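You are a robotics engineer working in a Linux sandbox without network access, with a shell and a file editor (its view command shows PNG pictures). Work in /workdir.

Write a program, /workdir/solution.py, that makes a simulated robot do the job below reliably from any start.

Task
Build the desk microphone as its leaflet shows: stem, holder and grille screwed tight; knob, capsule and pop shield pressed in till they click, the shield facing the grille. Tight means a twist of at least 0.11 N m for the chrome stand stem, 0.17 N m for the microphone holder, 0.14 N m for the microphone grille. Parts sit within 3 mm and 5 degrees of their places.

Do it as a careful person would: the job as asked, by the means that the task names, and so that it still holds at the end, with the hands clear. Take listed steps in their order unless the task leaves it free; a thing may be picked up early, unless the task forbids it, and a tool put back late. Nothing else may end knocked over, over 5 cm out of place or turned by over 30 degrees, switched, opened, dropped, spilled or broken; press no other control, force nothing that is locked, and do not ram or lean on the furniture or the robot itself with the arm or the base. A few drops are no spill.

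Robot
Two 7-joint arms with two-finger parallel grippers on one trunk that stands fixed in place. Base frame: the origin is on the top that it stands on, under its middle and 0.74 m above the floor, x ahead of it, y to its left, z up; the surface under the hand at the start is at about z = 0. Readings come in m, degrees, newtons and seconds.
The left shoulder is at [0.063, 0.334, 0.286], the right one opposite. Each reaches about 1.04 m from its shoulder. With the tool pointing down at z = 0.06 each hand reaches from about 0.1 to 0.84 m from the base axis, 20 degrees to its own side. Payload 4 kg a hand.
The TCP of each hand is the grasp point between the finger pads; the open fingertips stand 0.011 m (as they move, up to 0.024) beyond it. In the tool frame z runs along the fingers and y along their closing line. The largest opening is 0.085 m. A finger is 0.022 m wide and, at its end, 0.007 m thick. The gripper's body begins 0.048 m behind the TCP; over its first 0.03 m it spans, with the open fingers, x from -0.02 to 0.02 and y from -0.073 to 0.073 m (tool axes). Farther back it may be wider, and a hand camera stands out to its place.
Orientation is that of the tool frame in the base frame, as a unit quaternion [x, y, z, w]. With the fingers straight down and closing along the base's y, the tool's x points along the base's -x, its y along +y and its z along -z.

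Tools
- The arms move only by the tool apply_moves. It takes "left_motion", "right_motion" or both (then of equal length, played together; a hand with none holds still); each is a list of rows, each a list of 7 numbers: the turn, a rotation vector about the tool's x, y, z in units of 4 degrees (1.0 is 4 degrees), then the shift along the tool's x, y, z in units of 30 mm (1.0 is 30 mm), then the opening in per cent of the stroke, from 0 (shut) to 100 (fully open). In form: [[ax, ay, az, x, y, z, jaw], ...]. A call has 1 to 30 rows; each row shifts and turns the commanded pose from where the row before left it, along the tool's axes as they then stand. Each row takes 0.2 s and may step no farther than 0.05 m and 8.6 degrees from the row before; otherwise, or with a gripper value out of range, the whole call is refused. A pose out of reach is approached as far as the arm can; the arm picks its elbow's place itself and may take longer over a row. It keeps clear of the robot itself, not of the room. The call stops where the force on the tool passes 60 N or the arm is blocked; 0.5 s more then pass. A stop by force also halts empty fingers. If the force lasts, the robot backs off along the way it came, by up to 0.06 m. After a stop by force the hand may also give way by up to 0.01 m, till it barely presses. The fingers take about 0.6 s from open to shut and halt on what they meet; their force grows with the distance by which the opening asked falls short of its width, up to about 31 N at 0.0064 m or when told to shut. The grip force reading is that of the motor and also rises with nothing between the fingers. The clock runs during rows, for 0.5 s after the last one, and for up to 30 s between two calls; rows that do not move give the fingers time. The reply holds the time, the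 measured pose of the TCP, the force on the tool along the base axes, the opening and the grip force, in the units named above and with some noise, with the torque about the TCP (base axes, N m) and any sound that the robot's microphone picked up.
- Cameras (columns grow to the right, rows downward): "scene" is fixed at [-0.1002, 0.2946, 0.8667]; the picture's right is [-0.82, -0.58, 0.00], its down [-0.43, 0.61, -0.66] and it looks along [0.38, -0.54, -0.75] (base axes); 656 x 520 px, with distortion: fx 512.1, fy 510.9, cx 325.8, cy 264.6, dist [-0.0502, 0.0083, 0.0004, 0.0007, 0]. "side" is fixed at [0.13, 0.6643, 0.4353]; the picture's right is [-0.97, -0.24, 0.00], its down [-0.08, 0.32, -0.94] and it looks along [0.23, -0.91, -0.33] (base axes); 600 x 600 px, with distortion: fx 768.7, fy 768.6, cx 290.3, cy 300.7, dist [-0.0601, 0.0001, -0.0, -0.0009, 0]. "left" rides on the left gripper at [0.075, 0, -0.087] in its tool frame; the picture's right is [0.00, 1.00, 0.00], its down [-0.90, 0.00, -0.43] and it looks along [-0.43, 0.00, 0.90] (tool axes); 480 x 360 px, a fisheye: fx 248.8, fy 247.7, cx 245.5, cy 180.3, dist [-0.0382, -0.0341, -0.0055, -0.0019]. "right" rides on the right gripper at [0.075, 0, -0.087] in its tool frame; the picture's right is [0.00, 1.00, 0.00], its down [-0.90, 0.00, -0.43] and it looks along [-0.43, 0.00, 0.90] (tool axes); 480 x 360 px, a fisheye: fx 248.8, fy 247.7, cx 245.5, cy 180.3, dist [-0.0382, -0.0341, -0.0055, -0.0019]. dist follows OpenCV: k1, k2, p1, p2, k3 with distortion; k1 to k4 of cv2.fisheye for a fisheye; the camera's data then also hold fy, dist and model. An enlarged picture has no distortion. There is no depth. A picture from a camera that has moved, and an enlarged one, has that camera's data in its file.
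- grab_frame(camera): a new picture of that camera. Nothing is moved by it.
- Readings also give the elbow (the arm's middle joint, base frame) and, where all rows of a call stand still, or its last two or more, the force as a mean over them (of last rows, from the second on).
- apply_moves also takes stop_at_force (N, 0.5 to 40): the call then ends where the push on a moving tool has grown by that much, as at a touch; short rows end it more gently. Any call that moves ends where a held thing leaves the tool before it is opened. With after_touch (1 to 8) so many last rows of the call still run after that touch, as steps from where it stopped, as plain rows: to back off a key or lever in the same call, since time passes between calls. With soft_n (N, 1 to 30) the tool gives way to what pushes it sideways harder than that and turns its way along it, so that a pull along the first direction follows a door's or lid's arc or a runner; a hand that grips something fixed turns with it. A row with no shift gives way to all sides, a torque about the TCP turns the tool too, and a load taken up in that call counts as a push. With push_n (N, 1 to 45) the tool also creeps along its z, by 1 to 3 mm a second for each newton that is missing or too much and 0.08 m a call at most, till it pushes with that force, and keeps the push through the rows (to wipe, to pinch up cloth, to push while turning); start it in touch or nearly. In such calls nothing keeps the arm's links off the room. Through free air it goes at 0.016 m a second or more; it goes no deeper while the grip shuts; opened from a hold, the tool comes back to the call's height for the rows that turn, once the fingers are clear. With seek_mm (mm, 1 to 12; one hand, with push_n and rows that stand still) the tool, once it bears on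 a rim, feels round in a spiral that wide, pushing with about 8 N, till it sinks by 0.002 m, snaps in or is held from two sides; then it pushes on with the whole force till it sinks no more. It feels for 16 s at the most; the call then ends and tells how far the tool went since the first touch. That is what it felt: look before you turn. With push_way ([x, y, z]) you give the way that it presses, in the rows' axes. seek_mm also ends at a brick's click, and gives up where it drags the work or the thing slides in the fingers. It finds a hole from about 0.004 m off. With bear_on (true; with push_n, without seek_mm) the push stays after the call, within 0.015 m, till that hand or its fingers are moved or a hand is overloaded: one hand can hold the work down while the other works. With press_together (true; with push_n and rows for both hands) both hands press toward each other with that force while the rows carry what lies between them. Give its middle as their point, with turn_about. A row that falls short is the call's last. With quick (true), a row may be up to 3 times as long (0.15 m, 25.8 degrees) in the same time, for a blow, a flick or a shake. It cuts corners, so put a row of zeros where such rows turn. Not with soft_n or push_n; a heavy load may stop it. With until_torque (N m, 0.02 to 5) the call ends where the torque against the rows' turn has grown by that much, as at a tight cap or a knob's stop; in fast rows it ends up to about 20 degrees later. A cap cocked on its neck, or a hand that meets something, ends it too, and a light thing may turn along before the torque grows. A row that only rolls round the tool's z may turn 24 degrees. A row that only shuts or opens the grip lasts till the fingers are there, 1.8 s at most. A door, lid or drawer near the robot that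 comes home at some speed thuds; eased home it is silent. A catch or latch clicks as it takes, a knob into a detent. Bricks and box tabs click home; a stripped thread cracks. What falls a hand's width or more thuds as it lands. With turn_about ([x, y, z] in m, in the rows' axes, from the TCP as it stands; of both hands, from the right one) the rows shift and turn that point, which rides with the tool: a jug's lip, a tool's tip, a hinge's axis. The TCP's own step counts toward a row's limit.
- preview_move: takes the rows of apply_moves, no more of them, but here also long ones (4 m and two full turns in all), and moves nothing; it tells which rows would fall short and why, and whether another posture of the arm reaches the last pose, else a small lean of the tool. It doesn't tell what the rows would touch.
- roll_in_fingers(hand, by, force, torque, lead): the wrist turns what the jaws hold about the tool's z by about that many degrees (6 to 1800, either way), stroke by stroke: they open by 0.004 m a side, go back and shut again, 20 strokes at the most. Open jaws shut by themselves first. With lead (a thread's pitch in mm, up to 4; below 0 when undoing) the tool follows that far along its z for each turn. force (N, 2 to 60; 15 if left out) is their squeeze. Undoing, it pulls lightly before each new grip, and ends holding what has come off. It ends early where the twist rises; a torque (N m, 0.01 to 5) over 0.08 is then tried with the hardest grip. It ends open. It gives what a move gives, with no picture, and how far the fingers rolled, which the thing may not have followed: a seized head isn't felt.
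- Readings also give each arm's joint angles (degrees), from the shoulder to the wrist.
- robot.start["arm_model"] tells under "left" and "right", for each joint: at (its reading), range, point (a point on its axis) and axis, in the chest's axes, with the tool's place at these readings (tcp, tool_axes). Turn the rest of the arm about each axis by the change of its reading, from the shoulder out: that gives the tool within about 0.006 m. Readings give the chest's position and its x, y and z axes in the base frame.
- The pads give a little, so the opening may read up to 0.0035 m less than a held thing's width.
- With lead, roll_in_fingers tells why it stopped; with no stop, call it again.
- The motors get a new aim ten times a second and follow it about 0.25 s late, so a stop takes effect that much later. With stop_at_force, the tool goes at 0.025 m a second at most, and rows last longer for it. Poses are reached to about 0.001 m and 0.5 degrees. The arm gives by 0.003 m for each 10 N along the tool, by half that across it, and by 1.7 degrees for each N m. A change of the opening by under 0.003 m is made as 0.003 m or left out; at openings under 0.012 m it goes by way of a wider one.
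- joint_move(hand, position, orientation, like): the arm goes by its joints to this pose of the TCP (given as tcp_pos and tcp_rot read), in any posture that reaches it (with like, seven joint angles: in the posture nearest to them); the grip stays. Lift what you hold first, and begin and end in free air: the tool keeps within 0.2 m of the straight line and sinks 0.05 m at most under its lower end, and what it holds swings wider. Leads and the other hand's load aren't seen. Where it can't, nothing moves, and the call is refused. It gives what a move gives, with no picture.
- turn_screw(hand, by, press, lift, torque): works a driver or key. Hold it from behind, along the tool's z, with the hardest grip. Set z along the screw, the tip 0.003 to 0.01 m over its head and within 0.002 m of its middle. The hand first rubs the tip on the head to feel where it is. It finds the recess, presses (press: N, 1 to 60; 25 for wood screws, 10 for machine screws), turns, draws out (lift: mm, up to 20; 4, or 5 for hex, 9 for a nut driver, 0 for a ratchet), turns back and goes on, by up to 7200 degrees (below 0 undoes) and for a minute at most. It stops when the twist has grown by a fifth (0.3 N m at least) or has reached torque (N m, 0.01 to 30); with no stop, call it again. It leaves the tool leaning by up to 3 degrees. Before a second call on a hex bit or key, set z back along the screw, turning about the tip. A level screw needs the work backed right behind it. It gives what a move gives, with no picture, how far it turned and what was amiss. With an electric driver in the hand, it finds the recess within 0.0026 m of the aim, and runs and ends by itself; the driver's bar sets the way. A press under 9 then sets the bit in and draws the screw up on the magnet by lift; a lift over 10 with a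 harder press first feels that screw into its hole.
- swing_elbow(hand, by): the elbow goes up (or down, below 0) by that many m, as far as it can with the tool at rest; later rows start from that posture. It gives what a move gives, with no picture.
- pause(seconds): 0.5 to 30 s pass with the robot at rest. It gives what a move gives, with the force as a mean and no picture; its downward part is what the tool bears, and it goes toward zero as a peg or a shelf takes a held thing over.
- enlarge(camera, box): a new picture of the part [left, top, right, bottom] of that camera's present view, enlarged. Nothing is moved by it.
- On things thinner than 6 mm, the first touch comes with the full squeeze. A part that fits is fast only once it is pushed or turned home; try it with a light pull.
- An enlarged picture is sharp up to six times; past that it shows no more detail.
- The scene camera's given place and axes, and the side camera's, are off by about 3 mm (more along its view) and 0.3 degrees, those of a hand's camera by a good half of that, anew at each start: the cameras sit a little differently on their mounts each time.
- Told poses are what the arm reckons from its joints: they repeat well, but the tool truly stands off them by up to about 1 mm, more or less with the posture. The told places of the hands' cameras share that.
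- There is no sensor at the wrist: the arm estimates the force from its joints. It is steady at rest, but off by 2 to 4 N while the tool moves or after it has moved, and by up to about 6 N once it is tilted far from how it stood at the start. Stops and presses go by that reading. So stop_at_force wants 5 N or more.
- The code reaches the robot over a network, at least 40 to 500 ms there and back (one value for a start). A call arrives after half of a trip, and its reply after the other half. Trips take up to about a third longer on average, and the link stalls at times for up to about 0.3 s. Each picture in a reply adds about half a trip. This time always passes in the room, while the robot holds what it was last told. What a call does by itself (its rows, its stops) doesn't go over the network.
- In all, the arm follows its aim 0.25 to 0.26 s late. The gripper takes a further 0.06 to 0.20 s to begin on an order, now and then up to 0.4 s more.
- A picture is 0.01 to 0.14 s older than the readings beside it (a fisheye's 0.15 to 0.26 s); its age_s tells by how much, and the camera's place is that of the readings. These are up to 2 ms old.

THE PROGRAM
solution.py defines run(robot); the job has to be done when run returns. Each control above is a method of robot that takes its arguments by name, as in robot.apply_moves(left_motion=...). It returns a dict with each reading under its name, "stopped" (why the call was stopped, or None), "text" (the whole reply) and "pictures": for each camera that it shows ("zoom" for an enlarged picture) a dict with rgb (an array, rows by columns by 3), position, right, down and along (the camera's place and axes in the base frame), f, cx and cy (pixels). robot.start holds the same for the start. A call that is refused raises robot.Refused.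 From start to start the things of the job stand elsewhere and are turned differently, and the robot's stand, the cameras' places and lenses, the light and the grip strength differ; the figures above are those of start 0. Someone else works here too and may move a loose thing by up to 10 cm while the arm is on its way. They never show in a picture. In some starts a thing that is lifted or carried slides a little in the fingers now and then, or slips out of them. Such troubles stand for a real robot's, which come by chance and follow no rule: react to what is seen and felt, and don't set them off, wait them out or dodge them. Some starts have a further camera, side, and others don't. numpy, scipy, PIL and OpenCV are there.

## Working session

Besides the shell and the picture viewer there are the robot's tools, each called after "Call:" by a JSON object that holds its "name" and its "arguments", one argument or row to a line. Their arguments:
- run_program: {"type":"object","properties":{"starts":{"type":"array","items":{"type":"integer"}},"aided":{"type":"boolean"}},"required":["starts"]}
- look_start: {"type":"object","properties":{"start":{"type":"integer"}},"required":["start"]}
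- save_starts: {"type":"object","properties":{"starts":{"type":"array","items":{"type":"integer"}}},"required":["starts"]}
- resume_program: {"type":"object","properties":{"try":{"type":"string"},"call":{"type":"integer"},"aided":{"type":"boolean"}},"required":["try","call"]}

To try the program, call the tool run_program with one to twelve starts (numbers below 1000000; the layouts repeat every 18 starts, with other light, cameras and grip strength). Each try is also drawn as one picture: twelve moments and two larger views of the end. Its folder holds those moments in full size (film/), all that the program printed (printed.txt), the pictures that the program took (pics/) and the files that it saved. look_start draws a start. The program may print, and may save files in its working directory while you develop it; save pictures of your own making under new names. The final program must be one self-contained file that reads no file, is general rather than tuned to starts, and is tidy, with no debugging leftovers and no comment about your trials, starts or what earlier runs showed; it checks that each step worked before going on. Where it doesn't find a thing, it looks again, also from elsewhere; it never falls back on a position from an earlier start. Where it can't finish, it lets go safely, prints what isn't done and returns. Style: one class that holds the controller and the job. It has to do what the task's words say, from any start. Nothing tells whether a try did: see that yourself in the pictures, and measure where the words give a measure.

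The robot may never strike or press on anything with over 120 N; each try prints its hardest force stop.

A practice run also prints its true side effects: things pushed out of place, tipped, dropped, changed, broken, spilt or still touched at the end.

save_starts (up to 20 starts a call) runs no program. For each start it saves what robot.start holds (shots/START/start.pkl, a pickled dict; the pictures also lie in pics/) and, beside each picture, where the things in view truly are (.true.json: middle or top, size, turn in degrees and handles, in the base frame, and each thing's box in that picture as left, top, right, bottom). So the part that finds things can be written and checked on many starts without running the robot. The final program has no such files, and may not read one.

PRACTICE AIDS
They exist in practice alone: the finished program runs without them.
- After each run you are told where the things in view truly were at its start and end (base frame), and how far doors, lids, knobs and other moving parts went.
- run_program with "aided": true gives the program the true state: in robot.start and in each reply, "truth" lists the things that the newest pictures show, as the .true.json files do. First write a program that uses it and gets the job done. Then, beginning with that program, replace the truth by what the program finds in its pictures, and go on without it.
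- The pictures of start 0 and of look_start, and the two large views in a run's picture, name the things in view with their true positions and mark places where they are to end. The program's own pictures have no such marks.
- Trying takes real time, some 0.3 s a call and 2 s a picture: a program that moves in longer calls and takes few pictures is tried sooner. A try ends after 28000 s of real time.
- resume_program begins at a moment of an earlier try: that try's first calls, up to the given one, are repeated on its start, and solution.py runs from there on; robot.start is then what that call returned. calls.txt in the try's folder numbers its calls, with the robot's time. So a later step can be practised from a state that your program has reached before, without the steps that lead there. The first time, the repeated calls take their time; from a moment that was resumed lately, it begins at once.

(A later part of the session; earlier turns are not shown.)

```bash
cd /workdir && cat src/d_vision.py src/dd_search.py
```

```text
# ---------------------------------------------------------------- seeing edges

def lens_pixel(lens, local):
    """The pixel of a fisheye picture that shows a point of the camera's frame."""
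    off_axis = np.radians(angle_between(local, UP))
    bent = off_axis * (1 + sum(k * off_axis ** (2 * n + 2) for n, k in enumerate(lens["dist"][:4])))
    return np.array([lens["cx"], lens["cy"]]) + np.array([lens["f"], lens.get("fy", lens["f"])]) * bent * unit(local[:2])


def project(view, points):
    local = (np.asarray(points) - view.place[:3, 3]) @ view.place[:3, :3]
    return view.centre + view.f * local[..., :2] / np.maximum(local[..., 2:], 1e-3)


def rays(view, pixels):
    flat = (np.asarray(pixels, float) - view.centre) / view.f
    return np.concatenate([flat, np.ones_like(flat[..., :1])], -1) @ view.place[:3, :3].T


def on_level(view, pixels, height):
    """Where the pixels' rays meet the level plane at this height."""
    way = rays(view, pixels)
    return view.place[:3, 3] + way * (height - view.place[2, 3]) / np.minimum(way[..., 2:], -1e-3)


def pixel_size(view, point):
    return float((point - view.place[:3, 3]) @ view.place[:3, 2] / view.f)


def softened(view, level):
    """The picture as floats, blurred by about 2 ** level pixels."""
    if level not in view.blurred:
        view.blurred[level] = cv2.GaussianBlur(view.rgb.astype(np.float32), (0, 0), 0.8 * 2 ** level)
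    return view.blurred[level]


def sample(image, pixels):
    pixels = pixels.astype(np.float32)
    flat = pixels.reshape(len(pixels), -1, 2)
    values = cv2.remap(image, flat, None, cv2.INTER_LINEAR, borderMode=cv2.BORDER_REPLICATE)
    return values.reshape(pixels.shape[:-1] + (-1,))


def shadow(view, hulls):
    """The pixels that convex things with these corners cover."""
    mask = np.zeros(view.rgb.shape[:2], np.uint8)
    for corners in hulls:
        if ((corners - view.place[:3, 3]) @ view.place[:3, 2]).max() > 0.02:
            pixels = project(view, corners) - view.centre
            pixels = view.centre + pixels / np.maximum(np.abs(pixels).max(1, keepdims=True) / 8000, 1)
            cv2.fillConvexPoly(mask, cv2.convexHull(pixels.astype(np.int32)), 1)
    return mask


def hand_mask(view):
    """The pixels that the camera's own gripper covers, with what it carries."""
    if view.covered is None:
        half, tip = view.opening / 2, fingertip(view.opening)
        blocks = [[(x, y, z) for x in (-0.021, 0.021) for y in (-0.045, 0.045) for z in (-0.06, -0.046)]]
        for side in (-1, 1):
            blocks.append([(x, side * (half + y), z) for x in (-0.0118, 0.0118) for y in (-0.0006, 0.0078)
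                           for z in (tip + 0.001, tip - 0.04)])
            blocks.append([(x, side * (half + y), z) for x in (-0.008, 0.008) for y in (0.005, 0.015)
                           for z in (tip - 0.004, tip - 0.04)])
            blocks.append([(x, side * y, z) for x in (-0.021, 0.021) for y, z in (
                (half + 0.001, tip - 0.038), (half + 0.032, tip - 0.038), (0.075, -0.06), (0.012, -0.06))])
        view.covered = shadow(view, [transform(view.tool, block) for block in blocks + view.carried])
    return view.covered


def in_sight(view, pixels):
    size = np.array(view.rgb.shape[1::-1])
    inside = ((pixels > 2) & (pixels < size - 3)).all(-1)
    index = np.clip(pixels, 0, size - 1).astype(int)
    return inside & (hand_mask(view)[index[..., 1], index[..., 0]] == 0)


def hidden(eye, points, obstacles):
    """Which points an obstacle hides from the eye."""
    steps = np.minimum(np.arange(0, 0.34, 0.004), np.linalg.norm(eye - points, axis=1)[:, None])
    return clearance(points[:, None] + unit(eye - points)[:, None] * steps[..., None], 0.0, obstacles) < 0


def lathe_outline(shape, eye, spacing):
    """Points and tangents on the rims and flanks of a solid of revolution that an eye can see."""
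    counts = np.maximum(2 * np.pi * shape.rims[:, 0] / spacing, 10).astype(int)
    angles = np.concatenate([(np.arange(n) + 0.5) * 2 * np.pi / n for n in counts])
    rims = np.repeat(shape.rims, counts, 0)
    outward, upward = eye[0] * np.cos(angles) + eye[1] * np.sin(angles) - rims[:, 0], eye[2] - rims[:, 1]
    turns_away = (rims[:, 3] * outward > rims[:, 2] * upward) != (rims[:, 5] * outward > rims[:, 4] * upward)
    shown = turns_away | ((rims[:, 2:4] * rims[:, 4:]).sum(1) < np.cos(np.radians(25)))
    angles, radii, heights = angles[shown], rims[shown, 0], rims[shown, 1]
    slopes = np.zeros((len(angles), 2))

    starts, ways = shape.profile, np.roll(shape.profile, -1, 0) - shape.profile
    flank = (ways[:, 1] > 1e-6) & (starts[:, 0] + ways[:, 0] > 0)
    starts, ways = starts[flank], ways[flank]
    grazing = (starts[:, 0] + ways[:, 0] / ways[:, 1] * (eye[2] - starts[:, 1])) / max(np.hypot(*eye[:2]), 1e-9)
    counts = np.where(np.abs(grazing) < 1, np.round(np.linalg.norm(ways, axis=1) / spacing), 0).astype(int)
    shares = np.concatenate([(np.arange(n) + 0.5) / max(n, 1) for n in counts] + [[]])
    along = np.repeat(starts, counts, 0) + shares[:, None] * np.repeat(ways, counts, 0)
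    spread = np.repeat(np.arccos(np.clip(grazing, -1, 1)), counts)
    facing = np.arctan2(eye[1], eye[0])
    round_rim = np.arange(len(angles) + 2 * len(spread)) < len(angles)
    angles = np.concatenate([angles, facing + spread, facing - spread])
    radii, heights = np.concatenate([radii, along[:, 0], along[:, 0]]), np.concatenate([heights, along[:, 1], along[:, 1]])
    slopes = np.vstack([slopes, np.repeat(ways, counts, 0), np.repeat(ways, counts, 0)])

    cos, sin = np.cos(angles), np.sin(angles)
    points = np.column_stack([radii * cos, radii * sin, heights])
    tangents = np.column_stack([slopes[:, 0] * cos - round_rim * sin, slopes[:, 0] * sin + round_rim * cos, slopes[:, 1]])
    steps = np.hypot(2 * shape.radius, shape.height) * np.linspace(0.1, 1, 28)[:, None] ** 2
    trail = points[:, None] + unit(eye - points)[:, None] * steps
    rows = np.clip(trail[..., 2] / 1e-4, -1, len(shape.solid) - 1).astype(int)
    columns = np.minimum(np.hypot(trail[..., 0], trail[..., 1]) / 1e-4, shape.solid.shape[1] - 1).astype(int)
    seen = ~shape.solid[rows, columns].any(1)
    return points[seen], unit(tangents[seen])


def mirrored_horizon(shape, eye, up, spacing):
    """Points where the polished stretches of a solid of revolution show the eye the edge of the table."""
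    points = [np.zeros((0, 3))]
    for radius, foot, top in shape.mirrors:
        heights = np.arange(foot + spacing / 2, top, spacing)
        lean = (eye[2] - heights) * up[2] / max(np.hypot(*eye[:2]) * np.hypot(*up[:2]), 1e-9)
        heights, spread = heights[np.abs(lean) < 0.8], np.arccos(lean[np.abs(lean) < 0.8]) / 2
        halfway = np.radians(azimuth(unit(eye[:2]) + unit(up[:2])))
        points += [np.column_stack([radius * np.cos(angles), radius * np.sin(angles), heights])
                   for angles in (halfway + spread, halfway - spread)]
    return np.vstack(points)


def outline(model, place, view, spacing):
    """The model's visible edges: points in the base frame, their pixels and the edges' normals there."""
    points, tangents = [], []
    for shape, offset in model.lathes:
        frame_of = place @ offset
        eye = (view.place[:3, 3] - frame_of[:3, 3]) @ frame_of[:3, :3]
        edges, ways = lathe_outline(shape, eye, spacing)
        horizon = mirrored_horizon(shape, eye, frame_of[2, :3], spacing)
        points.append(transform(frame_of, np.vstack([edges, horizon])))
        tangents.append(np.vstack([ways, np.tile(UP, (len(horizon), 1))]) @ frame_of[:3, :3].T)
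    for start, end in model.lines:
        start, end = transform(place, [start, end])
        count = int(np.linalg.norm(end - start) / spacing) + 1
        points.append(np.linspace(start, end, count + 2)[1:-1])
        tangents.append(np.tile(unit(end - start), (count, 1)))
    points, tangents = np.vstack(points), np.vstack(tangents)
    pixels = project(view, points)
    along = project(view, points + 1e-4 * tangents) - pixels
    length = np.linalg.norm(along, axis=1) * pixel_size(view, place[:3, 3]) / 1e-4
    keep = in_sight(view, pixels) & (length > 0.3)
    if view.blinds:
        keep &= ~hidden(view.place[:3, 3], points, view.blinds)
    return points[keep], pixels[keep], unit(along[keep])[:, ::-1] * [1, -1]


def edge_profiles(view, pixels, normals, step, reach):
    """How clearly a crisp edge, faint or strong, runs along each point at -reach to reach steps along its normal."""
    image = softened(view, int(np.clip(np.round(np.log2(step)), 0, 4)))
    across = np.arange(-reach - 2.5, reach + 3)[:, None, None] * step * normals[:, None, None, :]
    along = np.array([-2, -1, 0, 1, 2])[:, None] * 1.4 * step * (normals[:, ::-1] * [1, -1])[:, None, None, :]
    colours = sample(image, pixels[:, None, None, :] + across + along)
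    mean = colours.mean(2)
    contrast = np.linalg.norm(np.diff(mean, axis=1), axis=2)
    ragged = np.linalg.norm(np.diff(colours - mean[:, :, None], axis=1), axis=3).mean(2)
    ridge = np.maximum(contrast[:, 2:-2] - (contrast[:, :-4] + contrast[:, 4:]) / 2, 0)
    floor = 0.006 * (mean.mean((1, 2))[:, None] + 20) + 0.7 * ragged[:, 2:-2]
    crest = np.maximum(np.maximum(ridge, np.roll(ridge, 1, 1)), np.roll(ridge, -1, 1))
    return ridge / (crest + 1e-6) * crest ** 2 / (crest ** 2 + floor ** 2)


def edge_equations(model, place, views, step_size, reach, spacing):
    """Edge profiles, and how each edge moves, in steps, with the model's pose and with the camera's mount."""
    profiles, moves = [np.zeros((0, 2 * reach + 1))], [np.zeros((0, 12))]
    middle = transform(place, model.middle)
    for view in views:
        points, pixels, normals = outline(model, place, view, spacing)
        if len(points):
            step = max(step_size / pixel_size(view, middle), 0.7)
            local = (points - view.place[:3, 3]) @ view.place[:3, :3]
            slope = np.column_stack([normals, -(normals * local[:, :2]).sum(1) / local[:, 2]]) * view.f / local[:, 2:] / step
            pull = slope @ view.place[:3, :3].T
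            profiles.append(edge_profiles(view, pixels, normals, step, reach))
            moves.append(np.hstack([pull, np.cross(points - middle, pull), -slope, -np.cross(local, slope)]))
    return np.vstack(profiles), np.vstack(moves)


def best_change(profiles, moves, spread, centre):
    """The change, of about this spread round the centre, that lays the most edge points on edges."""
    random = np.random.default_rng(0)
    profiles = np.pad(cv2.GaussianBlur(profiles, (5, 1), 0.8), ((0, 0), (1, 1)), constant_values=profiles.mean())
    rows, last = np.arange(len(profiles)) * profiles.shape[1], profiles.shape[1] - 1
    changes = np.vstack([np.zeros(len(spread)), centre + random.normal(size=(1200, len(spread))) * spread])
    for scale in (0.4, 0.25, 0.15, 0.08, 0.04, 0):
        columns = np.clip(changes @ moves.T + last / 2 + 0.5, 0, last).astype(int)
        scores = profiles.ravel()[rows + columns].mean(1) - 0.004 * (((changes - centre) / spread) ** 2).sum(1)
        best = changes[np.argsort(-scores)[:12 + int(60 * scale)]]
        noise = random.normal(size=(700, len(spread))) * (random.random((700, len(spread))) < 0.6)
        changes = np.vstack([best, best[np.arange(700) % len(best)] + scale * noise * spread])
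    return best[0]


def fit(model, place, views, spread, axes=np.eye(3), mount_spread=None, coarsest=0.0004):
    """Pulls a model onto the edges in the pictures.

    The spread is how far each shift and turn (in radians) about the given axes may be off. With a mount_spread
    the camera's mount is corrected as well, in the views themselves.
    """
    if not views:
        return place
    finest = max(0.00018, 0.7 * min(pixel_size(view, transform(place, model.middle)) for view in views))
    spread, total = np.array([*spread, *(mount_spread or [1e-8] * 6)]), np.zeros(12)
    for step_size, reach in zip([*np.geomspace(max(coarsest, finest), finest, 3), finest], (14, 14, 4, 3)):
        profiles, moves = edge_equations(model, place, views, step_size, reach, max(model.size / 22, 0.001))
        if len(profiles) < 12:
            break
        moves[:, :3], moves[:, 3:6] = moves[:, :3] @ axes, moves[:, 3:6] @ axes
        change = best_change(profiles, moves, spread, -total) if reach > 4 else np.zeros(12)
        offsets = np.arange(-reach, reach + 1)
        for _ in range(4):
            likely = profiles ** 2 * np.exp(-0.5 * ((offsets - (moves @ change)[:, None]) / 1.3) ** 2)
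            mass = likely.sum(1) + 1e-12
            weight = mass / (mass + 0.3)
            change = np.linalg.solve(moves.T @ (moves * weight[:, None]) + np.diag(4 / spread ** 2),
                                     moves.T @ (weight * (likely @ offsets) / mass) - 4 * total / spread ** 2)
        total += change
        middle = transform(place, model.middle)
        place = pose(middle + axes @ change[:3], Rotation.from_rotvec(axes @ change[3:6]).as_matrix()) @ shifted(place, -middle)
        if mount_spread:
            for view in views:
                view.place, view.covered = view.place @ twist_pose(change[6:]), None
    return place


def evidence(model, place, views, step_size=0.00025):
    """The share of the model's edges that the pictures show where it has them, beyond mere chance."""
    profiles = edge_equations(model, place, views, step_size, 7, max(model.size / 30, 0.001))[0]
    if len(profiles) < 12:
        return 0.0
    chance = cv2.dilate(profiles, np.ones((1, 2)))[:, [1, 2, 3, -3, -2, -1]].mean()
    return float(max(np.maximum(profiles[:, 7], 0.9 * profiles[:, [6, 8]].max(1)).mean() - 0.7 * chance, 0))


# ---------------------------------------------------------------- finding things

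IN_REACH, TABLE, ROUND_THE_BOARD = np.array([[(-0.1, -1.0), (0.7, 0.63)], [(-0.39, -0.85), (0.39, 0.62)],
                                             [(-0.26, -0.44), (0.26, 0.44)]])
CERTAIN, SURE, LIKELY = 0.4, 0.25, 0.17
CONVINCING = {**dict.fromkeys(SEATS, SURE), "holder": 0.55, "grille": 0.4, "shield": 0.35}
STANDING, LOOSE = (0.002, 0.002, 0.0005, 0.001, 0.001, 0.02), (0.002, 0.002, 0.0012, 0.05, 0.05, 0.05)


def within(points, area):
    return ((points[..., :2] > area[0]) & (points[..., :2] < area[1])).all(-1)


def band(values, low, high, softness):
    return np.clip(np.minimum(values - low, high - values) / softness + 0.5, 0, 1)


def tint(view, colour):
    """How much each pixel looks like a surface of this colour, from 0 to 1."""
    hue, saturation, value = cv2.split(cv2.cvtColor(softened(view, 0) / 255, cv2.COLOR_RGB2HSV))
    plain = band(saturation, -1, 0.19, 0.08)
    if colour == "metal":
        grey = cv2.GaussianBlur(view.rgb.min(2).astype(np.float32), (0, 0), 0.6)
        contrast = np.abs(grey - cv2.GaussianBlur(grey, (0, 0), 2.5)) / (cv2.GaussianBlur(grey, (0, 0), 5) + 20)
        return band(cv2.GaussianBlur(contrast * plain, (0, 0), 3), 0.04, 9, 0.06)
    return {"orange": band(hue, 8, 28, 4) * band(saturation, 0.53, 2, 0.1),
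            "gold": band(hue, 39.5, 62, 4) * band(saturation, 0.27, 2, 0.1),
            "teal": band(hue, 160, 198, 8) * band(saturation, 0.22, 2, 0.1),
            "blue": band(hue, 200, 230, 6) * band(saturation, 0.33, 2, 0.1),
            "black": plain * band(value, -1, 0.5, 0.4), "grey": plain,
            "unwooden": band(saturation, -1, 0.23, 0.08)}[colour].astype(np.float32)


def patch(view, point, cell, half):
    """The picture round a point, redrawn with pixels that are as wide as a cell there."""
    scale = pixel_size(view, point) / cell
    warp = np.column_stack([scale * np.eye(2), half - scale * project(view, point)])
    smooth = cv2.GaussianBlur(view.rgb, (0, 0), 0.4 / scale) if scale < 0.8 else view.rgb
    size = (2 * half + 1,) * 2
    return SimpleNamespace(rgb=cv2.warpAffine(smooth, warp, size, borderMode=cv2.BORDER_REPLICATE), f=view.f * scale,
                           centre=warp @ [*view.centre, 1], place=view.place, blurred={}, blinds=(),
                           covered=cv2.warpAffine(hand_mask(view), warp, size, flags=cv2.INTER_NEAREST, borderValue=1))


def edge_maps(view):
    """For eight directions, how clearly an edge that faces that way passes each pixel."""
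    image = softened(view, 0)
    brightness = cv2.GaussianBlur(image.mean(2), (0, 0), 3) + 20
    right, down = (cv2.Sobel(image, cv2.CV_32F, dx, 1 - dx) / 8 for dx in (1, 0))
    contrast = [np.linalg.norm(right * c + down * s, axis=2) / brightness for c, s, _ in map(heading, np.arange(8) * 22.5)]
    maps = []
    for k in range(8):
        clear = np.maximum(contrast[k] - 1.5 * contrast[k - 4], 0).astype(np.float32)
        clear = cv2.GaussianBlur(clear / (clear + 0.06), (0, 0), 0.7)
        maps.append(1.5 * (clear - 0.5 * cv2.GaussianBlur(clear, (0, 0), 4)))
    return np.array(maps)


def matches(model, places, views, span):
    """Each pose slid level by up to a span to where it best explains the pictures, with a score; the best first."""
    cell = min(max(model.size / 32, 0.0006), 0.002)
    reach = int(span / cell)
    shifts = cell * np.stack(np.meshgrid(*[np.arange(-reach, reach + 1)] * 2, [0]), -1).reshape(-1, 3)
    point = np.mean([transform(place, model.middle) for place in places], 0)
    scores = np.zeros((len(places), len(shifts)))
    for view in views:
        small = patch(view, point, cell, int((1.25 * model.size + span) / cell) + 12)
        maps = np.concatenate([edge_maps(small), tint(small, model.colour)[None]]) * (small.covered == 0)
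        margin = reach + 4
        windows = sliding_window_view(np.pad(maps, ((0, 0), (margin, margin), (margin, margin))).astype(np.float32),
                                      (2 * margin + 1,) * 2, (1, 2))
        small.covered = np.zeros_like(small.covered)
        for place, total in zip(places, scores):
            _, pixels, normals = outline(model, place, small, 3 * cell)
            ways = np.round(np.arctan2(normals[:, 1], normals[:, 0]) * 8 / np.pi).astype(int) % 8
            pixels = np.round(pixels).astype(int)
            inside = np.clip(np.round(project(small, transform(place, model.inside))), 0, len(small.rgb) - 1).astype(int)
            found = windows[ways, pixels[:, 1], pixels[:, 0]].sum(0) / max(len(ways), 10)
            found *= 0.3 + 0.7 * np.sqrt(windows[8, inside[:, 1], inside[:, 0]].mean(0))
            middle = transform(place, model.middle)
            moved = project(small, middle + shifts) - project(small, middle) + margin
            total += sample(found.astype(np.float32), moved.reshape(2 * reach + 1, -1, 2)).ravel() / len(views)
    ranked = np.argsort(-scores.max(1))
    return [(scores[k].max(), shifted(places[k], shifts[scores[k].argmax()])) for k in ranked]


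def likeness(model, place, views):
    """How well a thing at this pose explains the pictures, by its edges and its colour, from 0 to 1."""
    colours, middle = [], transform(place, model.middle)
    for view in views:
        small = patch(view, middle, 0.0007, int(model.size / 0.0007) + 12)
        inside = transform(place, model.inside)
        pixels = project(small, inside)
        shown = in_sight(small, pixels) & ~hidden(view.place[:3, 3], inside, view.blinds)
        colours += list(sample(tint(small, model.colour), pixels)[shown, 0])
    if len(colours) < 5:
        return 0.0
    step = max(0.00025, 0.8 * min(pixel_size(view, middle) for view in views))
    return evidence(model, place, views, step) * min(0.25 + np.mean(colours) / model.coloured, 1)


def sightings(model, views, height, known):
    """Points at this height where the pictures show a blot of a thing's colour and size; the clearest first."""
    found = []
    for view in views:
        width = 0.4 * model.size / pixel_size(view, on_level(view, view.centre, height))
        shrink = max(int(width / 3), 1)
        taken = hand_mask(view) | shadow(view, [solid.corners for solid in known + view.robot])
        shown = cv2.blur(tint(view, model.colour) * (cv2.dilate(taken, np.ones((15, 15))) == 0), (shrink, shrink))
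        shown = shown[shrink // 2::shrink, shrink // 2::shrink]
        blots = cv2.GaussianBlur(shown, (0, 0), width / shrink) - 0.7 * cv2.GaussianBlur(shown, (0, 0), 3 * width / shrink)
        rows, columns = np.nonzero((blots == cv2.dilate(blots, np.ones((7, 7)))) & (blots > 0.03))
        found += zip(blots[rows, columns], on_level(view, np.column_stack([columns, rows]) * shrink + shrink // 2, height))
    points = []
    for _, point in sorted(found, key=score, reverse=True):
        if within(point, IN_REACH) and all(np.linalg.norm(point - other) > 0.5 * model.size + 0.008 for other in points):
            points.append(point)
    return points


def facing(views, point, obstacles=(), most=3):
    """Of the pictures that show the point, a few from different places."""
    def off_centre(view):
        return np.linalg.norm(project(view, point) - np.array(view.rgb.shape[1::-1]) / 2)

    chosen = []
    for view in sorted(views, key=off_centre):
        if (in_sight(view, project(view, point[None]))[0] and not hidden(view.place[:3, 3], point[None], obstacles)[0]
                and all(gap(view.place, other.place)[0] > 0.02 for other in chosen)):
            chosen.append(view)
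    return chosen[:most]


def facing_shield(views, place):
    return [view for height in (0.04, DISC_AT) for view in facing(views, transform(place, height * UP), most=2)]


def attitudes(name):
    """The ways that a part may rest: on its foot, on its head, on its side, or leaning on an edge."""
    tilts = [(0, 1), (12, 6), (25, 10), (45, 16)] if name == "disc" else [(0, 1), (180, 1), (90, 40)]
    tilts += {"ring": [(20, 10), (160, 10)], "stem": [(75, 30), (105, 30)]}.get(name, [])
    return [frame(np.cos(np.radians(tilt)) * UP + np.sin(np.radians(tilt)) * heading(way), UP + 0.01 * heading(0))
            for tilt, count in tilts for way in np.arange(count) * 360 / count]


def best_match(model, places, views, span, spread, known=()):
    """The likeness and pose of the best fit that comes from sliding these poses, of those clear of known solids."""
    tried, best = [], (0.0, None)
    for _, place in matches(model, places, views, span)[:30]:
        if clearance(transform(place, model.inside)[None], 0.0, known)[0] > -0.004 and all(
                gap(place, other)[1] > 12 or abs(place[2, 3] - other[2, 3]) > 0.006 for other in tried):
            tried.append(place)
            place = fit(model, place, views, spread, coarsest=min(model.size / 90, 0.001))
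            best = max(best, (likeness(model, place, views), place), key=score)
        if len(tried) == 4:
            break
    return best


def end_for_end(model, place):
    return place @ pose(model.middle, turn((1, 0, 0), 180)) @ pose(-model.middle)


def polished(model, seen, place, views):
    """The best likeness and pose that fitting anew from all round a pose gives, also with the thing end for end."""
    for _ in range(3):
        flipped = end_for_end(model, place)
        starts = [shifted(start, distance * way) for way in CIRCLE[::2]
                  for start, distance in ((place, 0.005), (flipped, 0.004), (flipped, 0.009))]
        starts += [shifted(place, distance * unit(view.place[:3, 3] - place[:3, 3]))
                   for view in views for distance in (-0.012, -0.006, 0.006, 0.012)]
        fits = [fit(model, start, views, LOOSE) for start in starts]
        scores = [likeness(model, option, views) for option in fits]
        if max(scores) < seen + 0.01:
            break
        seen, place = max(scores), fits[int(np.argmax(scores))]
    return seen, place


def best_shield(starts, views):
    """The best likeness and pose that fitting the shield from these poses gives."""
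    model, spread = MODELS["shield"], (0.003, 0.003, 0.0015, 0.03, 0.03, 0.15)
    fits = [fit(model, start, views, spread, start[:3, :3], coarsest=0.001) for start in starts]
    return max(((likeness(model, option, views), option) for option in fits), key=score)


def spun_shield(place, views):
    """The likeness and pose of a shield whose foot is at about this place, whichever way it leans and faces."""
    spins = [pose(rotation=turn(UP, way)) for way in (0, 20, -20, 40, -40, 60, -60, 80, -80)]
    leans = [pose(place[:3, 3], turn(way, lean) @ frame(UP, place[:3, 0])) for lean in (3, 6) for way in CIRCLE[::2]
             if angle_between(place[:3, 2], UP) < 15]
    likely = best_shield([place, *leans], views)[1]
    best = best_shield([likely @ spin for spin in spins], views)
    if best[0] < CERTAIN:
        best = max(best, best_shield([start @ spin for start in (place, *leans[:8:2]) for spin in spins[1:]], views), key=score)
    return best


def whole_shield(disc, views):
    """The likeness and pose of a fallen shield, from its disc and the dark line that leads away from it."""
    turns = np.array([disc[:3, :3] @ frame(heading(way) + np.radians(pitch) * UP, UP)
                      for way in np.arange(0, 360, 0.75) for pitch in range(-12, 13, 2)])
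    places = np.array([pose(middle_of("disc", disc) - DISC_AT * rotation[:, 2], rotation) for rotation in turns])
    stripes = carried_by(places, np.array([(0, y, z) for y in (0, -0.013, 0.013) for z in np.linspace(0.018, 0.12, 12)]))
    darkness = np.zeros(len(places))
    for view in views:
        pixels = project(view, stripes)
        if in_sight(view, pixels).any():
            dark = sample(tint(view, "black"), pixels).reshape(-1, 3, 12)
            darkness += (in_sight(view, pixels).reshape(-1, 3, 12).all(1) * (dark[:, 0] - dark[:, 1:].max(1))).sum(1)
    tried = []
    for place in places[np.argsort(-darkness)[:200]]:
        if len(tried) < 3 and all(gap(place, other)[1] > 5 for other in tried):
            tried.append(place)
    return max((best_shield([place], facing_shield(views, place)) for place in tried), key=score)


def find_base(views, known, with_knob=False):
    model, best = MODELS["base"], (0.0, None)
    marks = [(SHAPES["knob"], pose(SEATS["knob"].at)) if with_knob else model.lathes[2], model.lathes[3]]
    for point in sightings(model, views, BOARD_TOP + BASE_TOP, known)[:4]:
        shown = facing(views, point)
        seen, place = best_match(model, [pose([*point[:2], BOARD_TOP])], shown, 0.05, STANDING) if shown else best
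        if seen > best[0]:
            turned = [place @ pose(rotation=turn(UP, way)) for way in range(0, 360, 3)]
            details = SimpleNamespace(**{**vars(model), "lathes": marks})
            place = max(turned, key=lambda option: evidence(details, option, shown, 0.0008))
            best = seen, fit(model, place, shown, STANDING)
    return best


def find_leaflet(views):
    """The leaflet's pose, from the front edge and the ends of the broad sheet of paper on the top."""
    xs, ys = np.meshgrid(np.arange(0.3, 0.7, 0.004), np.arange(-0.6, 0.5, 0.004), indexing="ij")
    grid, paper, seen = np.stack([xs, ys, 0 * xs], -1), 0 * xs, 0 * xs + 1e-9
    for view in views:
        pixels = project(view, grid)
        paper += in_sight(view, pixels) * sample(tint(view, "unwooden"), pixels)[..., 0]
        seen += in_sight(view, pixels)
    behind = cv2.blur((paper / seen).astype(np.float32), (1, 7))
    step = np.roll(behind, -4, 0) - np.roll(behind, 4, 0)
    step[:4] = step[-4:] = 0
    row, column = np.unravel_index(cv2.blur(step, (105, 1), borderType=cv2.BORDER_CONSTANT).argmax(), xs.shape)
    shown = [view for view in views if in_sight(view, project(view, grid[row, max(column - 50, 0):column + 50])).sum() > 25]
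    places = [pose(grid[row, column], turn(UP, way)) for way in np.arange(-12, 12.1, 1)]
    return best_match(MODELS["leaflet"], places, shown, 0.04, STANDING) if shown else (0.0, None)


def find_cloth(views):
    """Points on the top that lie under cloth."""
    grid = np.stack(np.meshgrid(np.arange(0, 0.7, 0.02), np.arange(-0.7, 0.7, 0.02), [0.005]), -1).reshape(-1, 3)
    cloth, seen = np.zeros((2, len(grid)))
    for view in views:
        pixels = project(view, grid)
        cloth += in_sight(view, pixels) * sample(cv2.blur(tint(view, "blue"), (15, 15)), pixels)[:, 0]
        seen += in_sight(view, pixels)
    return grid[cloth > 0.7 * np.maximum(seen, 1)]
```

```bash
cd /workdir && cat src/de_grips.py src/e_control.py
```

```text
# ---------------------------------------------------------------- grips

# For each part: the width that the pads close on, the stretch of its height that they may take, and how high
# over its foot the fingertips stand when it is held from above to be fitted.
GRIPS = {name: SimpleNamespace(width=width / 1000, low=low / 1000, high=high / 1000, tips=tips / 1000)
         for name, (width, low, high, tips) in dict(
             knob=(22, 0, 16, 3), stem=(18, 22, 55, 30), holder=(51, 13, 46, 22), body=(42, 20, 85, 60),
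             ring=(56, 0, 11, 2.5), capsule=(24.5, 12, 26, 11.5), grille=(41, 12, 38, 15), shield=(6, 0, 0, 212)).items()}
FINGER_ROOM, HOVER, WIDE_OF_BODY, SIDE_APPROACH, COLLAR_WIDTH = 0.012, 0.07, 0.065, 0.13, 0.0148


def grips_from_above(name):
    """Tool poses in a part's frame that hold it along its axis, and their costs."""
    grip = GRIPS[name]
    ways = (90, 270) if name == "shield" else range(0, 360, 15)
    rises = np.repeat([0, 0.002, 0.004], len(ways))
    return np.array([pose((grip.tips + rise + fingertip(grip.width)) * UP, pointing_down(way))
                     for rise, way in zip(rises, cycle(ways))]), 300 * rises


def standing_way(grip, tilt):
    """Which way is up in a part's frame when it is set down from a grip, with its axis at this tilt."""
    return np.cos(np.radians(tilt)) * UP - np.sin(np.radians(tilt)) * unit(grip[:3, 2] * [1, 1, 0])


def overhang(name, grips, spheres, tilt):
    """How far the hand comes under the lowest point of a part that it sets down at this tilt, for grips alike in turn."""
    up = standing_way(grips[0], tilt)
    lowest = ((carried_by(grips, spheres) - MODELS[name].middle) @ up - spheres[:, 3]).min(1)
    return -lowest - depth_below(name, frame(up).T)


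def all_round(place, grips, costs):
    """These grips, alike in turn, at each spin about the part's axis in which the hand comes from above."""
    found, found_costs = [grips[:0]], [costs[:0]]
    for way in range(0, 360, 15) if len(grips) else ():
        spun = pose(rotation=turn(UP, way)) @ grips
        pointing = place[:3, :3] @ spun[0, :3, :3]
        slant, roll = angle_between(pointing[:, 2], -UP), abs(angle_between(pointing[:, 1], UP) - 90)
        if slant < 66 and roll < 33:
            found.append(spun)
            found_costs.append(costs + (slant / 50) ** 4 + roll / 15)
    return np.concatenate(found), np.concatenate(found_costs)


def leaning_grips(name, place, tilt):
    """Tool poses in a part's frame that can take it as it rests and set it down at this tilt, and their costs."""
    grip, shape, along = GRIPS[name], SHAPES[name], np.arange(-0.03, 0.03, 0.001)
    spheres = hand_spheres(grip.width, grip.width + FINGER_ROOM)
    drop = 0.003 if tilt == 90 or name in ("knob", "ring") else -0.0015
    heights = np.arange(grip.low - 0.01, grip.high + 0.01, max(0.0015, (grip.high - grip.low) / 12))
    asides, heights = (a.reshape(-1, 1) for a in np.meshgrid(np.arange(-0.009, 0.01, 0.0015), heights))
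    found = []
    for lean in (lean for lean in range(-165, 181, 15) if abs(abs(lean) - tilt) <= 60):
        cos, sin, _ = heading(lean)
        x, z, level = asides * cos + along * sin, asides * sin - along * cos, heights + along
        touched = (np.abs(x) < 0.009) & (z < 0.009) & (z > -0.026)
        holding = touched & (level > grip.low) & (level < grip.high)
        contact = 0.001 * holding.sum(1)
        sound = contact >= min(0.009, 0.4 * (grip.high - grip.low))
        if shape.radius > grip.width / 2 + 0.0004:
            sound &= ~(touched & (level < grip.low)).any(1)
        rotation = pointing_down(0) @ turn((0, 1, 0), lean)
        offsets = asides * [cos, 0, sin] + (fingertip(grip.width) - 0.011) * UP
        tools = np.array([pose(spot, rotation) for spot in heights * UP - offsets @ rotation.T])
        under = overhang(name, tools, spheres, tilt)
        sound &= (under < drop) & (clearance(carried_by(tools, PALM), PALM[:, 3], solids(name, pose())) > 0.004)
        cost = (100 * np.maximum(0.02 - contact, 0) + 200 * np.maximum(0.004 + under, 0) + 30 * np.abs(asides[:, 0])
                + 30 * np.abs((level * holding).sum(1) / np.maximum(holding.sum(1), 1) - shape.height / 2)
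                + ((abs(lean) - tilt) / 50) ** 4)
        found.append(all_round(place, tools[sound], cost[sound]))
    return [np.concatenate(column) for column in zip(*found)]


def grips_by_the_ends(name, place):
    """Tool poses in the frame of a lying part that hold it between its foot and its top, and their costs."""
    height = SHAPES[name].height
    asides, depths = (a.ravel() for a in np.meshgrid([-0.004, -0.002, 0, 0.002, 0.004], [0.004, 0.006, 0.008]))
    tools = np.array([pose((depth - fingertip(height), aside, height / 2), frame((1, 0, 0), (0, 1, 0)))
                      for aside, depth in zip(asides, depths)])
    return all_round(place, tools, 150 * (np.abs(asides) + 0.008 - depths))


def grips_on_the_collar(place):
    """Tool poses in the frame of a fallen shield that hold its collar, slanting from its head, and their costs."""
    found, level = [], pose(place[:3, 3], frame(place[:3, 2], UP))
    for lean in (-75, -60, -45, 45, 60, 75):
        rotation = pointing_down(0) @ turn((0, 1, 0), lean)
        side = np.sign(rotation[0, 2])
        corner = rotation @ [PAD_HALF_WIDTH * np.sign(rotation[0, 0]) * side, 0, fingertip(COLLAR_WIDTH)]
        heights, depths = (a.ravel() for a in np.meshgrid([0.038, 0.043], [0.0035, 0.005, 0.0065, 0.009]))
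        tools = np.array([pose([side * depth, 0, height] - corner, rotation) for height, depth in zip(heights, depths)])
        tools, costs = all_round(level, tools, 200 * (0.009 - depths) + 100 * (heights - 0.038))
        tools = inverse(place) @ level @ tools
        clear = clearance(carried_by(tools, PALM), PALM[:, 3], solids("shield", pose())) > 0.008
        found.append((tools[clear], costs[clear]))
    return [np.concatenate(column) for column in zip(*found)]


def grip_choices(name, place):
    """Sets of grips to try in turn: the tilt to set the part down at, the width held, the tool poses and their costs.

    A tilt of None stands for the grip from above with which the part is fitted.
    """
    width, tilt = GRIPS[name].width, angle_between(place[:3, 2], UP)
    if tilt < 35:
        yield None, width, *grips_from_above(name)
    if name == "shield":
        yield 0, COLLAR_WIDTH, *grips_on_the_collar(place)
    else:
        for goal in (0, 90, 180):
            yield goal, width, *leaning_grips(name, place, goal)
        if 60 < tilt < 120 and SHAPES[name].height < FULL_OPENING - FINGER_ROOM:
            yield 90, SHAPES[name].height, *grips_by_the_ends(name, place)


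def grips_on_the_waist(body):
    """Tool poses that hold the standing body from the side, between the ring and the grille, and their costs."""
    tools, costs = [], []
    for way, slant, camera in product(range(0, 360, 10), (0, 8, 16), (UP, -UP)):
        pointing = unit(heading(way) - np.tan(np.radians(slant)) * UP)
        tools.append(pose(transform(body, 0.063 * UP) - 0.008 * pointing, frame(pointing, camera)))
        costs.append(slant / 16)
    return np.array(tools), np.array(costs)


def squeezed(name, place):
    """A part's pose in the tool frame once the pads have centred it and set it square to them."""
    by_the_ends = abs(place[1, 2]) > 0.7
    rotation = frame(place[:3, 2] * ([0, 1, 0] if by_the_ends else [1, 0, 1]), place[:3, 0])
    return pose(middle_of(name, place) * [1, 0, 1] - rotation @ MODELS[name].middle, rotation)


def way_out(tool):
    """The way up that keeps a thing midway between the pads."""
    closing = tool[..., :3, 1]
    return unit(UP - closing * closing[..., 2:])


def drawn_back(tools, distance):
    return tools @ pose(-distance * UP)


def backed_off(tools, distance):
    tools = np.array(tools)
    tools[..., :3, 3] += distance * way_out(tools)
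    return tools


# ---------------------------------------------------------------- the robot and its job

TALLEST_THING, STAIR, STEADYING_HAND = 0.28, 0.02, "left"


def require(condition, otherwise):
    if not condition:
        raise RuntimeError(otherwise)


class MicrophoneBuilder:
    """Drives both arms and their cameras, and does the job with them."""

    def __init__(self, robot):
        self.robot = robot
        self.state = dict(robot.start)
        chest = pose(self.state["chest position"], frame(self.state["chest axes"][2], self.state["chest axes"][0]))
        self.arms = {hand: arm_chain(self.state["arm_model"][hand], chest) for hand in HANDS}
        self.lenses = {hand: robot.start["pictures"][hand] for hand in HANDS}
        self.mount_error = {hand: np.eye(4) for hand in HANDS}
        self.aim = {hand: self.tool(hand) for hand in HANDS}
        self.jaws = {hand: FULL_OPENING for hand in HANDS}
        self.load = {hand: None for hand in HANDS}
        self.way_back = {hand: None for hand in HANDS}
        self.things, self.clutter, self.decoys, self.used_spots, self.fastened, self.fitted = {}, [], [], [], [], []
        self.settled, self.heard, self.sides = True, "", cycle((0, 180, 90, 270))

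    # ------------------------------------------------------------ readings and plain moves

    def call(self, control, **arguments):
        reply = getattr(self.robot, control)(**arguments)
        self.state.update(reply)
        self.heard += " ".join(line for line in reply["text"].splitlines() if line.startswith("heard"))
        if control not in ("enlarge", "preview_move"):
            self.settled = control == "pause"
        if any(self.load.values()):
            require("left the tool" not in (reply["stopped"] or ""), "a part slipped out of the fingers")
        return reply

    def tool(self, hand):
        return pose(self.state[hand + "_tcp_pos"], Rotation.from_quat(self.state[hand + "_tcp_rot"]).as_matrix())

    def joints(self, hand):
        return np.array(self.state[hand + "_joint angles"], float)

    def width(self, hand):
        return self.state[hand + "_gripper_width"]

    def settle(self):
        if not self.settled:
            self.call("pause", seconds=0.5)

    def upthrust(self, hand):
        self.settle()
        return self.state[hand + "_ft_force"][2]

    def row(self, hand, swing=(0, 0, 0), shift=(0, 0, 0)):
        opening = float(np.clip(100 * self.jaws[hand] / FULL_OPENING, 0, 100))
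        return [float(a) / 4 for a in swing] + [float(s) / 0.03 for s in shift] + [opening]

    def rows_to(self, hand, target, speed):
        start = self.aim[hand]
        distance, angle = gap(start, target)
        swing = np.degrees(Rotation.from_matrix(start[:3, :3].T @ target[:3, :3]).as_rotvec())
        count = int(np.ceil(max(distance / (0.2 * speed), angle / 8, 1)))
        step = (target[:3, 3] - start[:3, 3]) / count
        return [self.row(hand, swing / count, step @ blend(start, target, k / count)[:3, :3]) for k in range(count)]

    def line(self, hand, target, speed=0.18, **options):
        """Moves the tool in a straight line; tells whether it got there without a stop."""
        rows = self.rows_to(hand, target, speed)
        start = self.aim[hand]
        for first in range(0, len(rows), 30):
            if self.call("apply_moves", **{hand + "_motion": rows[first:first + 30]}, **options)["stopped"]:
                way = target[:3, 3] - start[:3, 3]
                share = (self.tool(hand)[:3, 3] - start[:3, 3]) @ way / max(way @ way, 1e-12)
                self.aim[hand] = blend(start, target, np.clip(share, 0, 1)) if way @ way > 1e-6 else self.tool(hand)
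                return False
        distance, angle = gap(self.tool(hand), target)
        arrived = distance < 0.008 and angle < 3
        self.aim[hand] = target if arrived else self.tool(hand)
        return arrived

    def trim(self, hand, target, tolerance=0.0004):
        """Takes out what the arm falls short of a pose that it was sent to."""
        for _ in range(3):
            self.settle()
            error = target[:3, 3] - self.tool(hand)[:3, 3]
            if not tolerance < np.linalg.norm(error) < 0.004:
                break
            self.line(hand, shifted(self.aim[hand], 0.8 * error))

    def set_jaws(self, hand, opening):
        self.jaws[hand] = opening
        self.call("apply_moves", **{hand + "_motion": [self.row(hand)]})

    # ------------------------------------------------------------ planned moves

    def robot_solids(self, hand, alone=False):
        """The robot's stand, and unless this hand is taken to be alone, the other arm."""
        found = [cylinder((0, 0, 0), (0, 0, 0.075), 0.052), box(pose(), (-0.12, -0.032, 0.07), (0.072, 0.032, 0.11)),
                 cylinder((0, 0, 0.1), (-0.27, 0, 1.1), 0.03)]
        for side, arm in self.arms.items():
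            found.append(cylinder(arm.point[0] * [1, 1, 0], arm.point[0] * [1, 1, 0] + 0.34 * UP, 0.052))
            if side != hand and not alone:
                points = forward(arm, self.joints(side)[None])[1][0]
                found += [cylinder(points[1], points[3] + 0.05 * unit(points[3] - points[1]), 0.065),
                          cylinder(points[3], points[5] + 0.05 * unit(points[5] - points[3]), 0.06),
                          box(self.tool(side), (-0.06, -0.075, -0.36), (0.105, 0.075, -0.03)),
                          box(self.tool(side), (-0.012, -0.057, -0.03), (0.012, 0.057, 0.024))]
        return found

    def known(self, *ignore):
        return [solid for name, place in self.things.items() if name not in ignore for solid in solids(name, place)]

    def obstacles(self, hand, *ignore, alone=False):
        """Everything that this hand has to keep clear of."""
        top = box(pose(), (-1, -2, -1), (2, 2, 0 if "leaflet" in self.things else TALLEST_THING))
        return [top] + self.robot_solids(hand, alone) + self.known(*ignore) + self.clutter

    def envelope(self, hand, *openings):
        """Spheres in the tool frame round the hand and what it carries."""
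        spheres = hand_spheres(*(openings or [self.width(hand)]))
        if self.load[hand]:
            spheres = np.vstack([spheres, part_spheres(self.load[hand].name, self.load[hand].place)])
        return spheres

    def room(self, hand, joints, spheres, obstacles):
        """The least room round the hand and round the limbs, for rows of joint angles."""
        tools, points, _ = forward(self.arms[hand], joints)
        centres = carried_by(tools, spheres)
        limbs, radii = limb_spheres(points)
        own = np.linalg.norm(centres[:, :len(PALM), None] - limbs[:, None, :4], axis=-1)
        own = (own - spheres[:len(PALM), 3, None] - radii[:4]).min((1, 2))
        return clearance(centres, spheres[:, 3], obstacles), np.minimum(clearance(limbs, radii, obstacles), own)

    def best_postures(self, hand, tools, alone=False):
        """For each tool pose the least awkward posture that keeps the limbs clear, and its cost."""
        arm = self.arms[hand]
        joints, reached = postures(arm, tools)
        cost = np.where(reached, strain(arm, joints), np.inf)
        cost += 0.004 * np.abs(joints - self.joints(hand)).max(-1)
        usable = np.isfinite(cost)
        if usable.any():
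            limbs = self.room(hand, joints[usable], PALM, self.obstacles(hand, alone=alone))[1]
            cost[usable] += np.where(limbs > 0.015, np.clip(0.05 - limbs, 0, None) * 30, np.inf)
        best = cost.argmin(1)
        return joints[np.arange(len(tools)), best], cost[np.arange(len(tools)), best]

    def stairs(self, hand, joints, spheres, obstacles):
        """The postures that follow from this one as the tool goes straight up, as far as they are sound and clear."""
        arm, steps = self.arms[hand], [joints]
        target = forward(arm, joints[None])[0]
        while target[0, 2, 3] < 0.47:
            target[0, 2, 3] += STAIR
            (higher,), (reached,) = solve_joints(arm, target, steps[-1][None], 4)
            if not reached or np.abs(higher - steps[-1]).max() > 14 or abs(higher[5]) < 8 or np.isinf(strain(arm, higher)):
                break
            steps.append(higher)
        at_hand, at_limbs = self.room(hand, np.array(steps), spheres, obstacles)
        clear = (at_hand > min(0.004, at_hand[0] - 0.002)) & (at_limbs > min(0.012, at_limbs[0] - 0.003))
        return np.array(steps)[np.logical_and.accumulate(clear)]

    def route(self, hand, start, goal):
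        """How far to go straight up from a posture, and the postures to swing through to straight over another."""
        arm, obstacles, spheres = self.arms[hand], self.obstacles(hand), self.envelope(hand)
        up, down = (self.stairs(hand, end, spheres, obstacles) for end in (start, goal))
        heights = forward(arm, np.array([start, goal]))[0][:, 2, 3]
        levels = np.unique([np.clip(np.ceil((height - heights) / STAIR), 0, [len(up) - 1, len(down) - 1])
                            for height in (0, 0.1, 0.14, 0.19, 0.25, 0.32, 0.4, 0.48)], axis=0).astype(int)
        tight = (-np.inf, None)
        for level, corners in crossings(arm, up[levels[:, 0]], down[levels[:, 1]], bool(self.load[hand])):
            at_hand, at_limbs = self.room(hand, between(corners), spheres, obstacles)
            if passable(at_hand) and passable(at_limbs):
                way = STAIR * levels[level, 0], corners
                if at_hand.min() > 0.025:
                    return way
                tight = max(tight, (at_hand.min() + np.minimum(at_hand, 0.025).mean(), way), key=score)
        return tight[1]

    def swing_to(self, hand, goal):
        """Goes by the joints, in hops short enough for the tool to stay near the straight line."""
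        arm, start = self.arms[hand], self.joints(hand)
        for hops in range(1, 11):
            path = forward(arm, np.linspace(start, goal, 10 * hops + 1))[0][:, :3, 3]
            pieces = [path[10 * k:10 * k + 11] for k in range(hops)]
            bulge = max(np.linalg.norm(piece - np.linspace(piece[0], piece[-1], 11), axis=1).max() for piece in pieces)
            sag = max(piece[[0, -1], 2].min() - piece[:, 2].min() for piece in pieces)
            if bulge < (0.012 if self.load[hand] else 0.1) and sag < 0.03:
                break
        return all(self.hop(hand, joints) for joints in np.linspace(start, goal, hops + 1)[1:])

    def hop(self, hand, joints, halvings=3):
        target = forward(self.arms[hand], joints[None])[0][0]
        try:
            stopped = self.call("joint_move", hand=hand, position=target[:3, 3].tolist(), like=joints.tolist(),
                                orientation=Rotation.from_matrix(target[:3, :3]).as_quat().tolist())["stopped"]
        except self.robot.Refused:
            return halvings > 0 and all(self.hop(hand, end, halvings - 1) for end in ((self.joints(hand) + joints) / 2, joints))
        self.aim[hand] = self.tool(hand) if stopped else target
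        return not stopped

    def travel(self, hand, target, joints):
        """Takes the tool to a pose in the given posture; plans anew where the arm climbs in a posture of its own."""
        for _ in range(3):
            way = self.route(hand, self.joints(hand), joints)
            if way is None or (way[0] and not self.line(hand, shifted(self.aim[hand], way[0] * UP))):
                break
            if np.abs(self.joints(hand) - way[1][0]).max() < 12:
                return (all(self.swing_to(hand, corner) for corner in way[1][1:])
                        and (np.allclose(self.aim[hand], target, atol=2e-4) or self.line(hand, target)))
        return False

    def reach(self, hand, tools, costs=0.0, margin=0.02):
        """Takes the tool to the cheapest of these poses that it can get to; tells which, or None."""
        tools, spheres = np.array(tools), self.envelope(hand)
        free = np.flatnonzero(clearance(carried_by(tools, spheres), spheres[:, 3], self.obstacles(hand)) > margin)
        if len(free):
            joints, cost = self.best_postures(hand, tools[free])
            cost += np.broadcast_to(costs, len(tools))[free]
            for k in np.argsort(cost)[:8]:
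                if np.isfinite(cost[k]) and self.travel(hand, tools[free[k]], joints[k]):
                    return free[k]
        return None

    def park(self, hand):
        """Puts a hand out to its own side, where it is in nobody's way."""
        side = np.sign(self.arms[hand].point[0, 1])
        if self.tool(hand)[1, 3] * side < 0.58 or self.tool(hand)[2, 3] < 0.35:
            places = [pose((0.2, side * 0.66, 0.4), pointing_down(way)) for way in range(0, 360, 30)]
            require(self.reach(hand, places) is not None, f"the {hand} arm finds no way to its side")

    def use(self, hand):
        self.park(HANDS[hand == "left"])

    def roll(self, hand, wrist):
        """Turns the last joint alone to this angle, if there is room for it."""
        goal = np.array([*self.joints(hand)[:6], wrist])
        room = self.room(hand, between([self.joints(hand), goal]), self.envelope(hand), self.obstacles(hand))
        return min(room[0].min(), room[1].min()) > 0.012 and self.swing_to(hand, goal)

    # ------------------------------------------------------------ pictures

    def camera(self, hand):
        return self.tool(hand) @ CAMERA_MOUNT @ self.mount_error[hand]

    def shoot(self, hand, point, radius, blinds=()):
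        """An enlarged picture of the ball round a point, or None if the camera does not face it.

        The blinds are solids behind which no edges are looked for.
        """
        self.settle()
        lens, load = self.lenses[hand], self.load[hand]
        local = transform(inverse(self.camera(hand)), point)
        if angle_between(local, UP) > 55:
            return None
        centre = lens_pixel(lens, local)
        half = max(lens["f"] * np.arctan(radius / np.linalg.norm(local)), 36)
        size = np.array(lens["rgb"].shape[1::-1])
        low, high = np.clip(centre - half, 0, size), np.clip(centre + half, 0, size)
        if (high - low).min() < 20:
            return None
        picture = self.call("enlarge", camera=hand, box=[int(v) for v in (*low, *high)])["pictures"]["zoom"]
        told = pose(picture["position"], frame(picture["along"], picture["right"]))
        return SimpleNamespace(rgb=picture["rgb"], f=picture["f"], centre=np.array([picture["cx"], picture["cy"]]),
                               told=told, place=told @ self.mount_error[hand], tool=told @ inverse(CAMERA_MOUNT),
                               opening=self.width(hand), robot=self.robot_solids(hand), blinds=blinds, blurred={}, covered=None,
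                               carried=[solid.corners for solid in solids(load.name, load.place)] if load else [])
```

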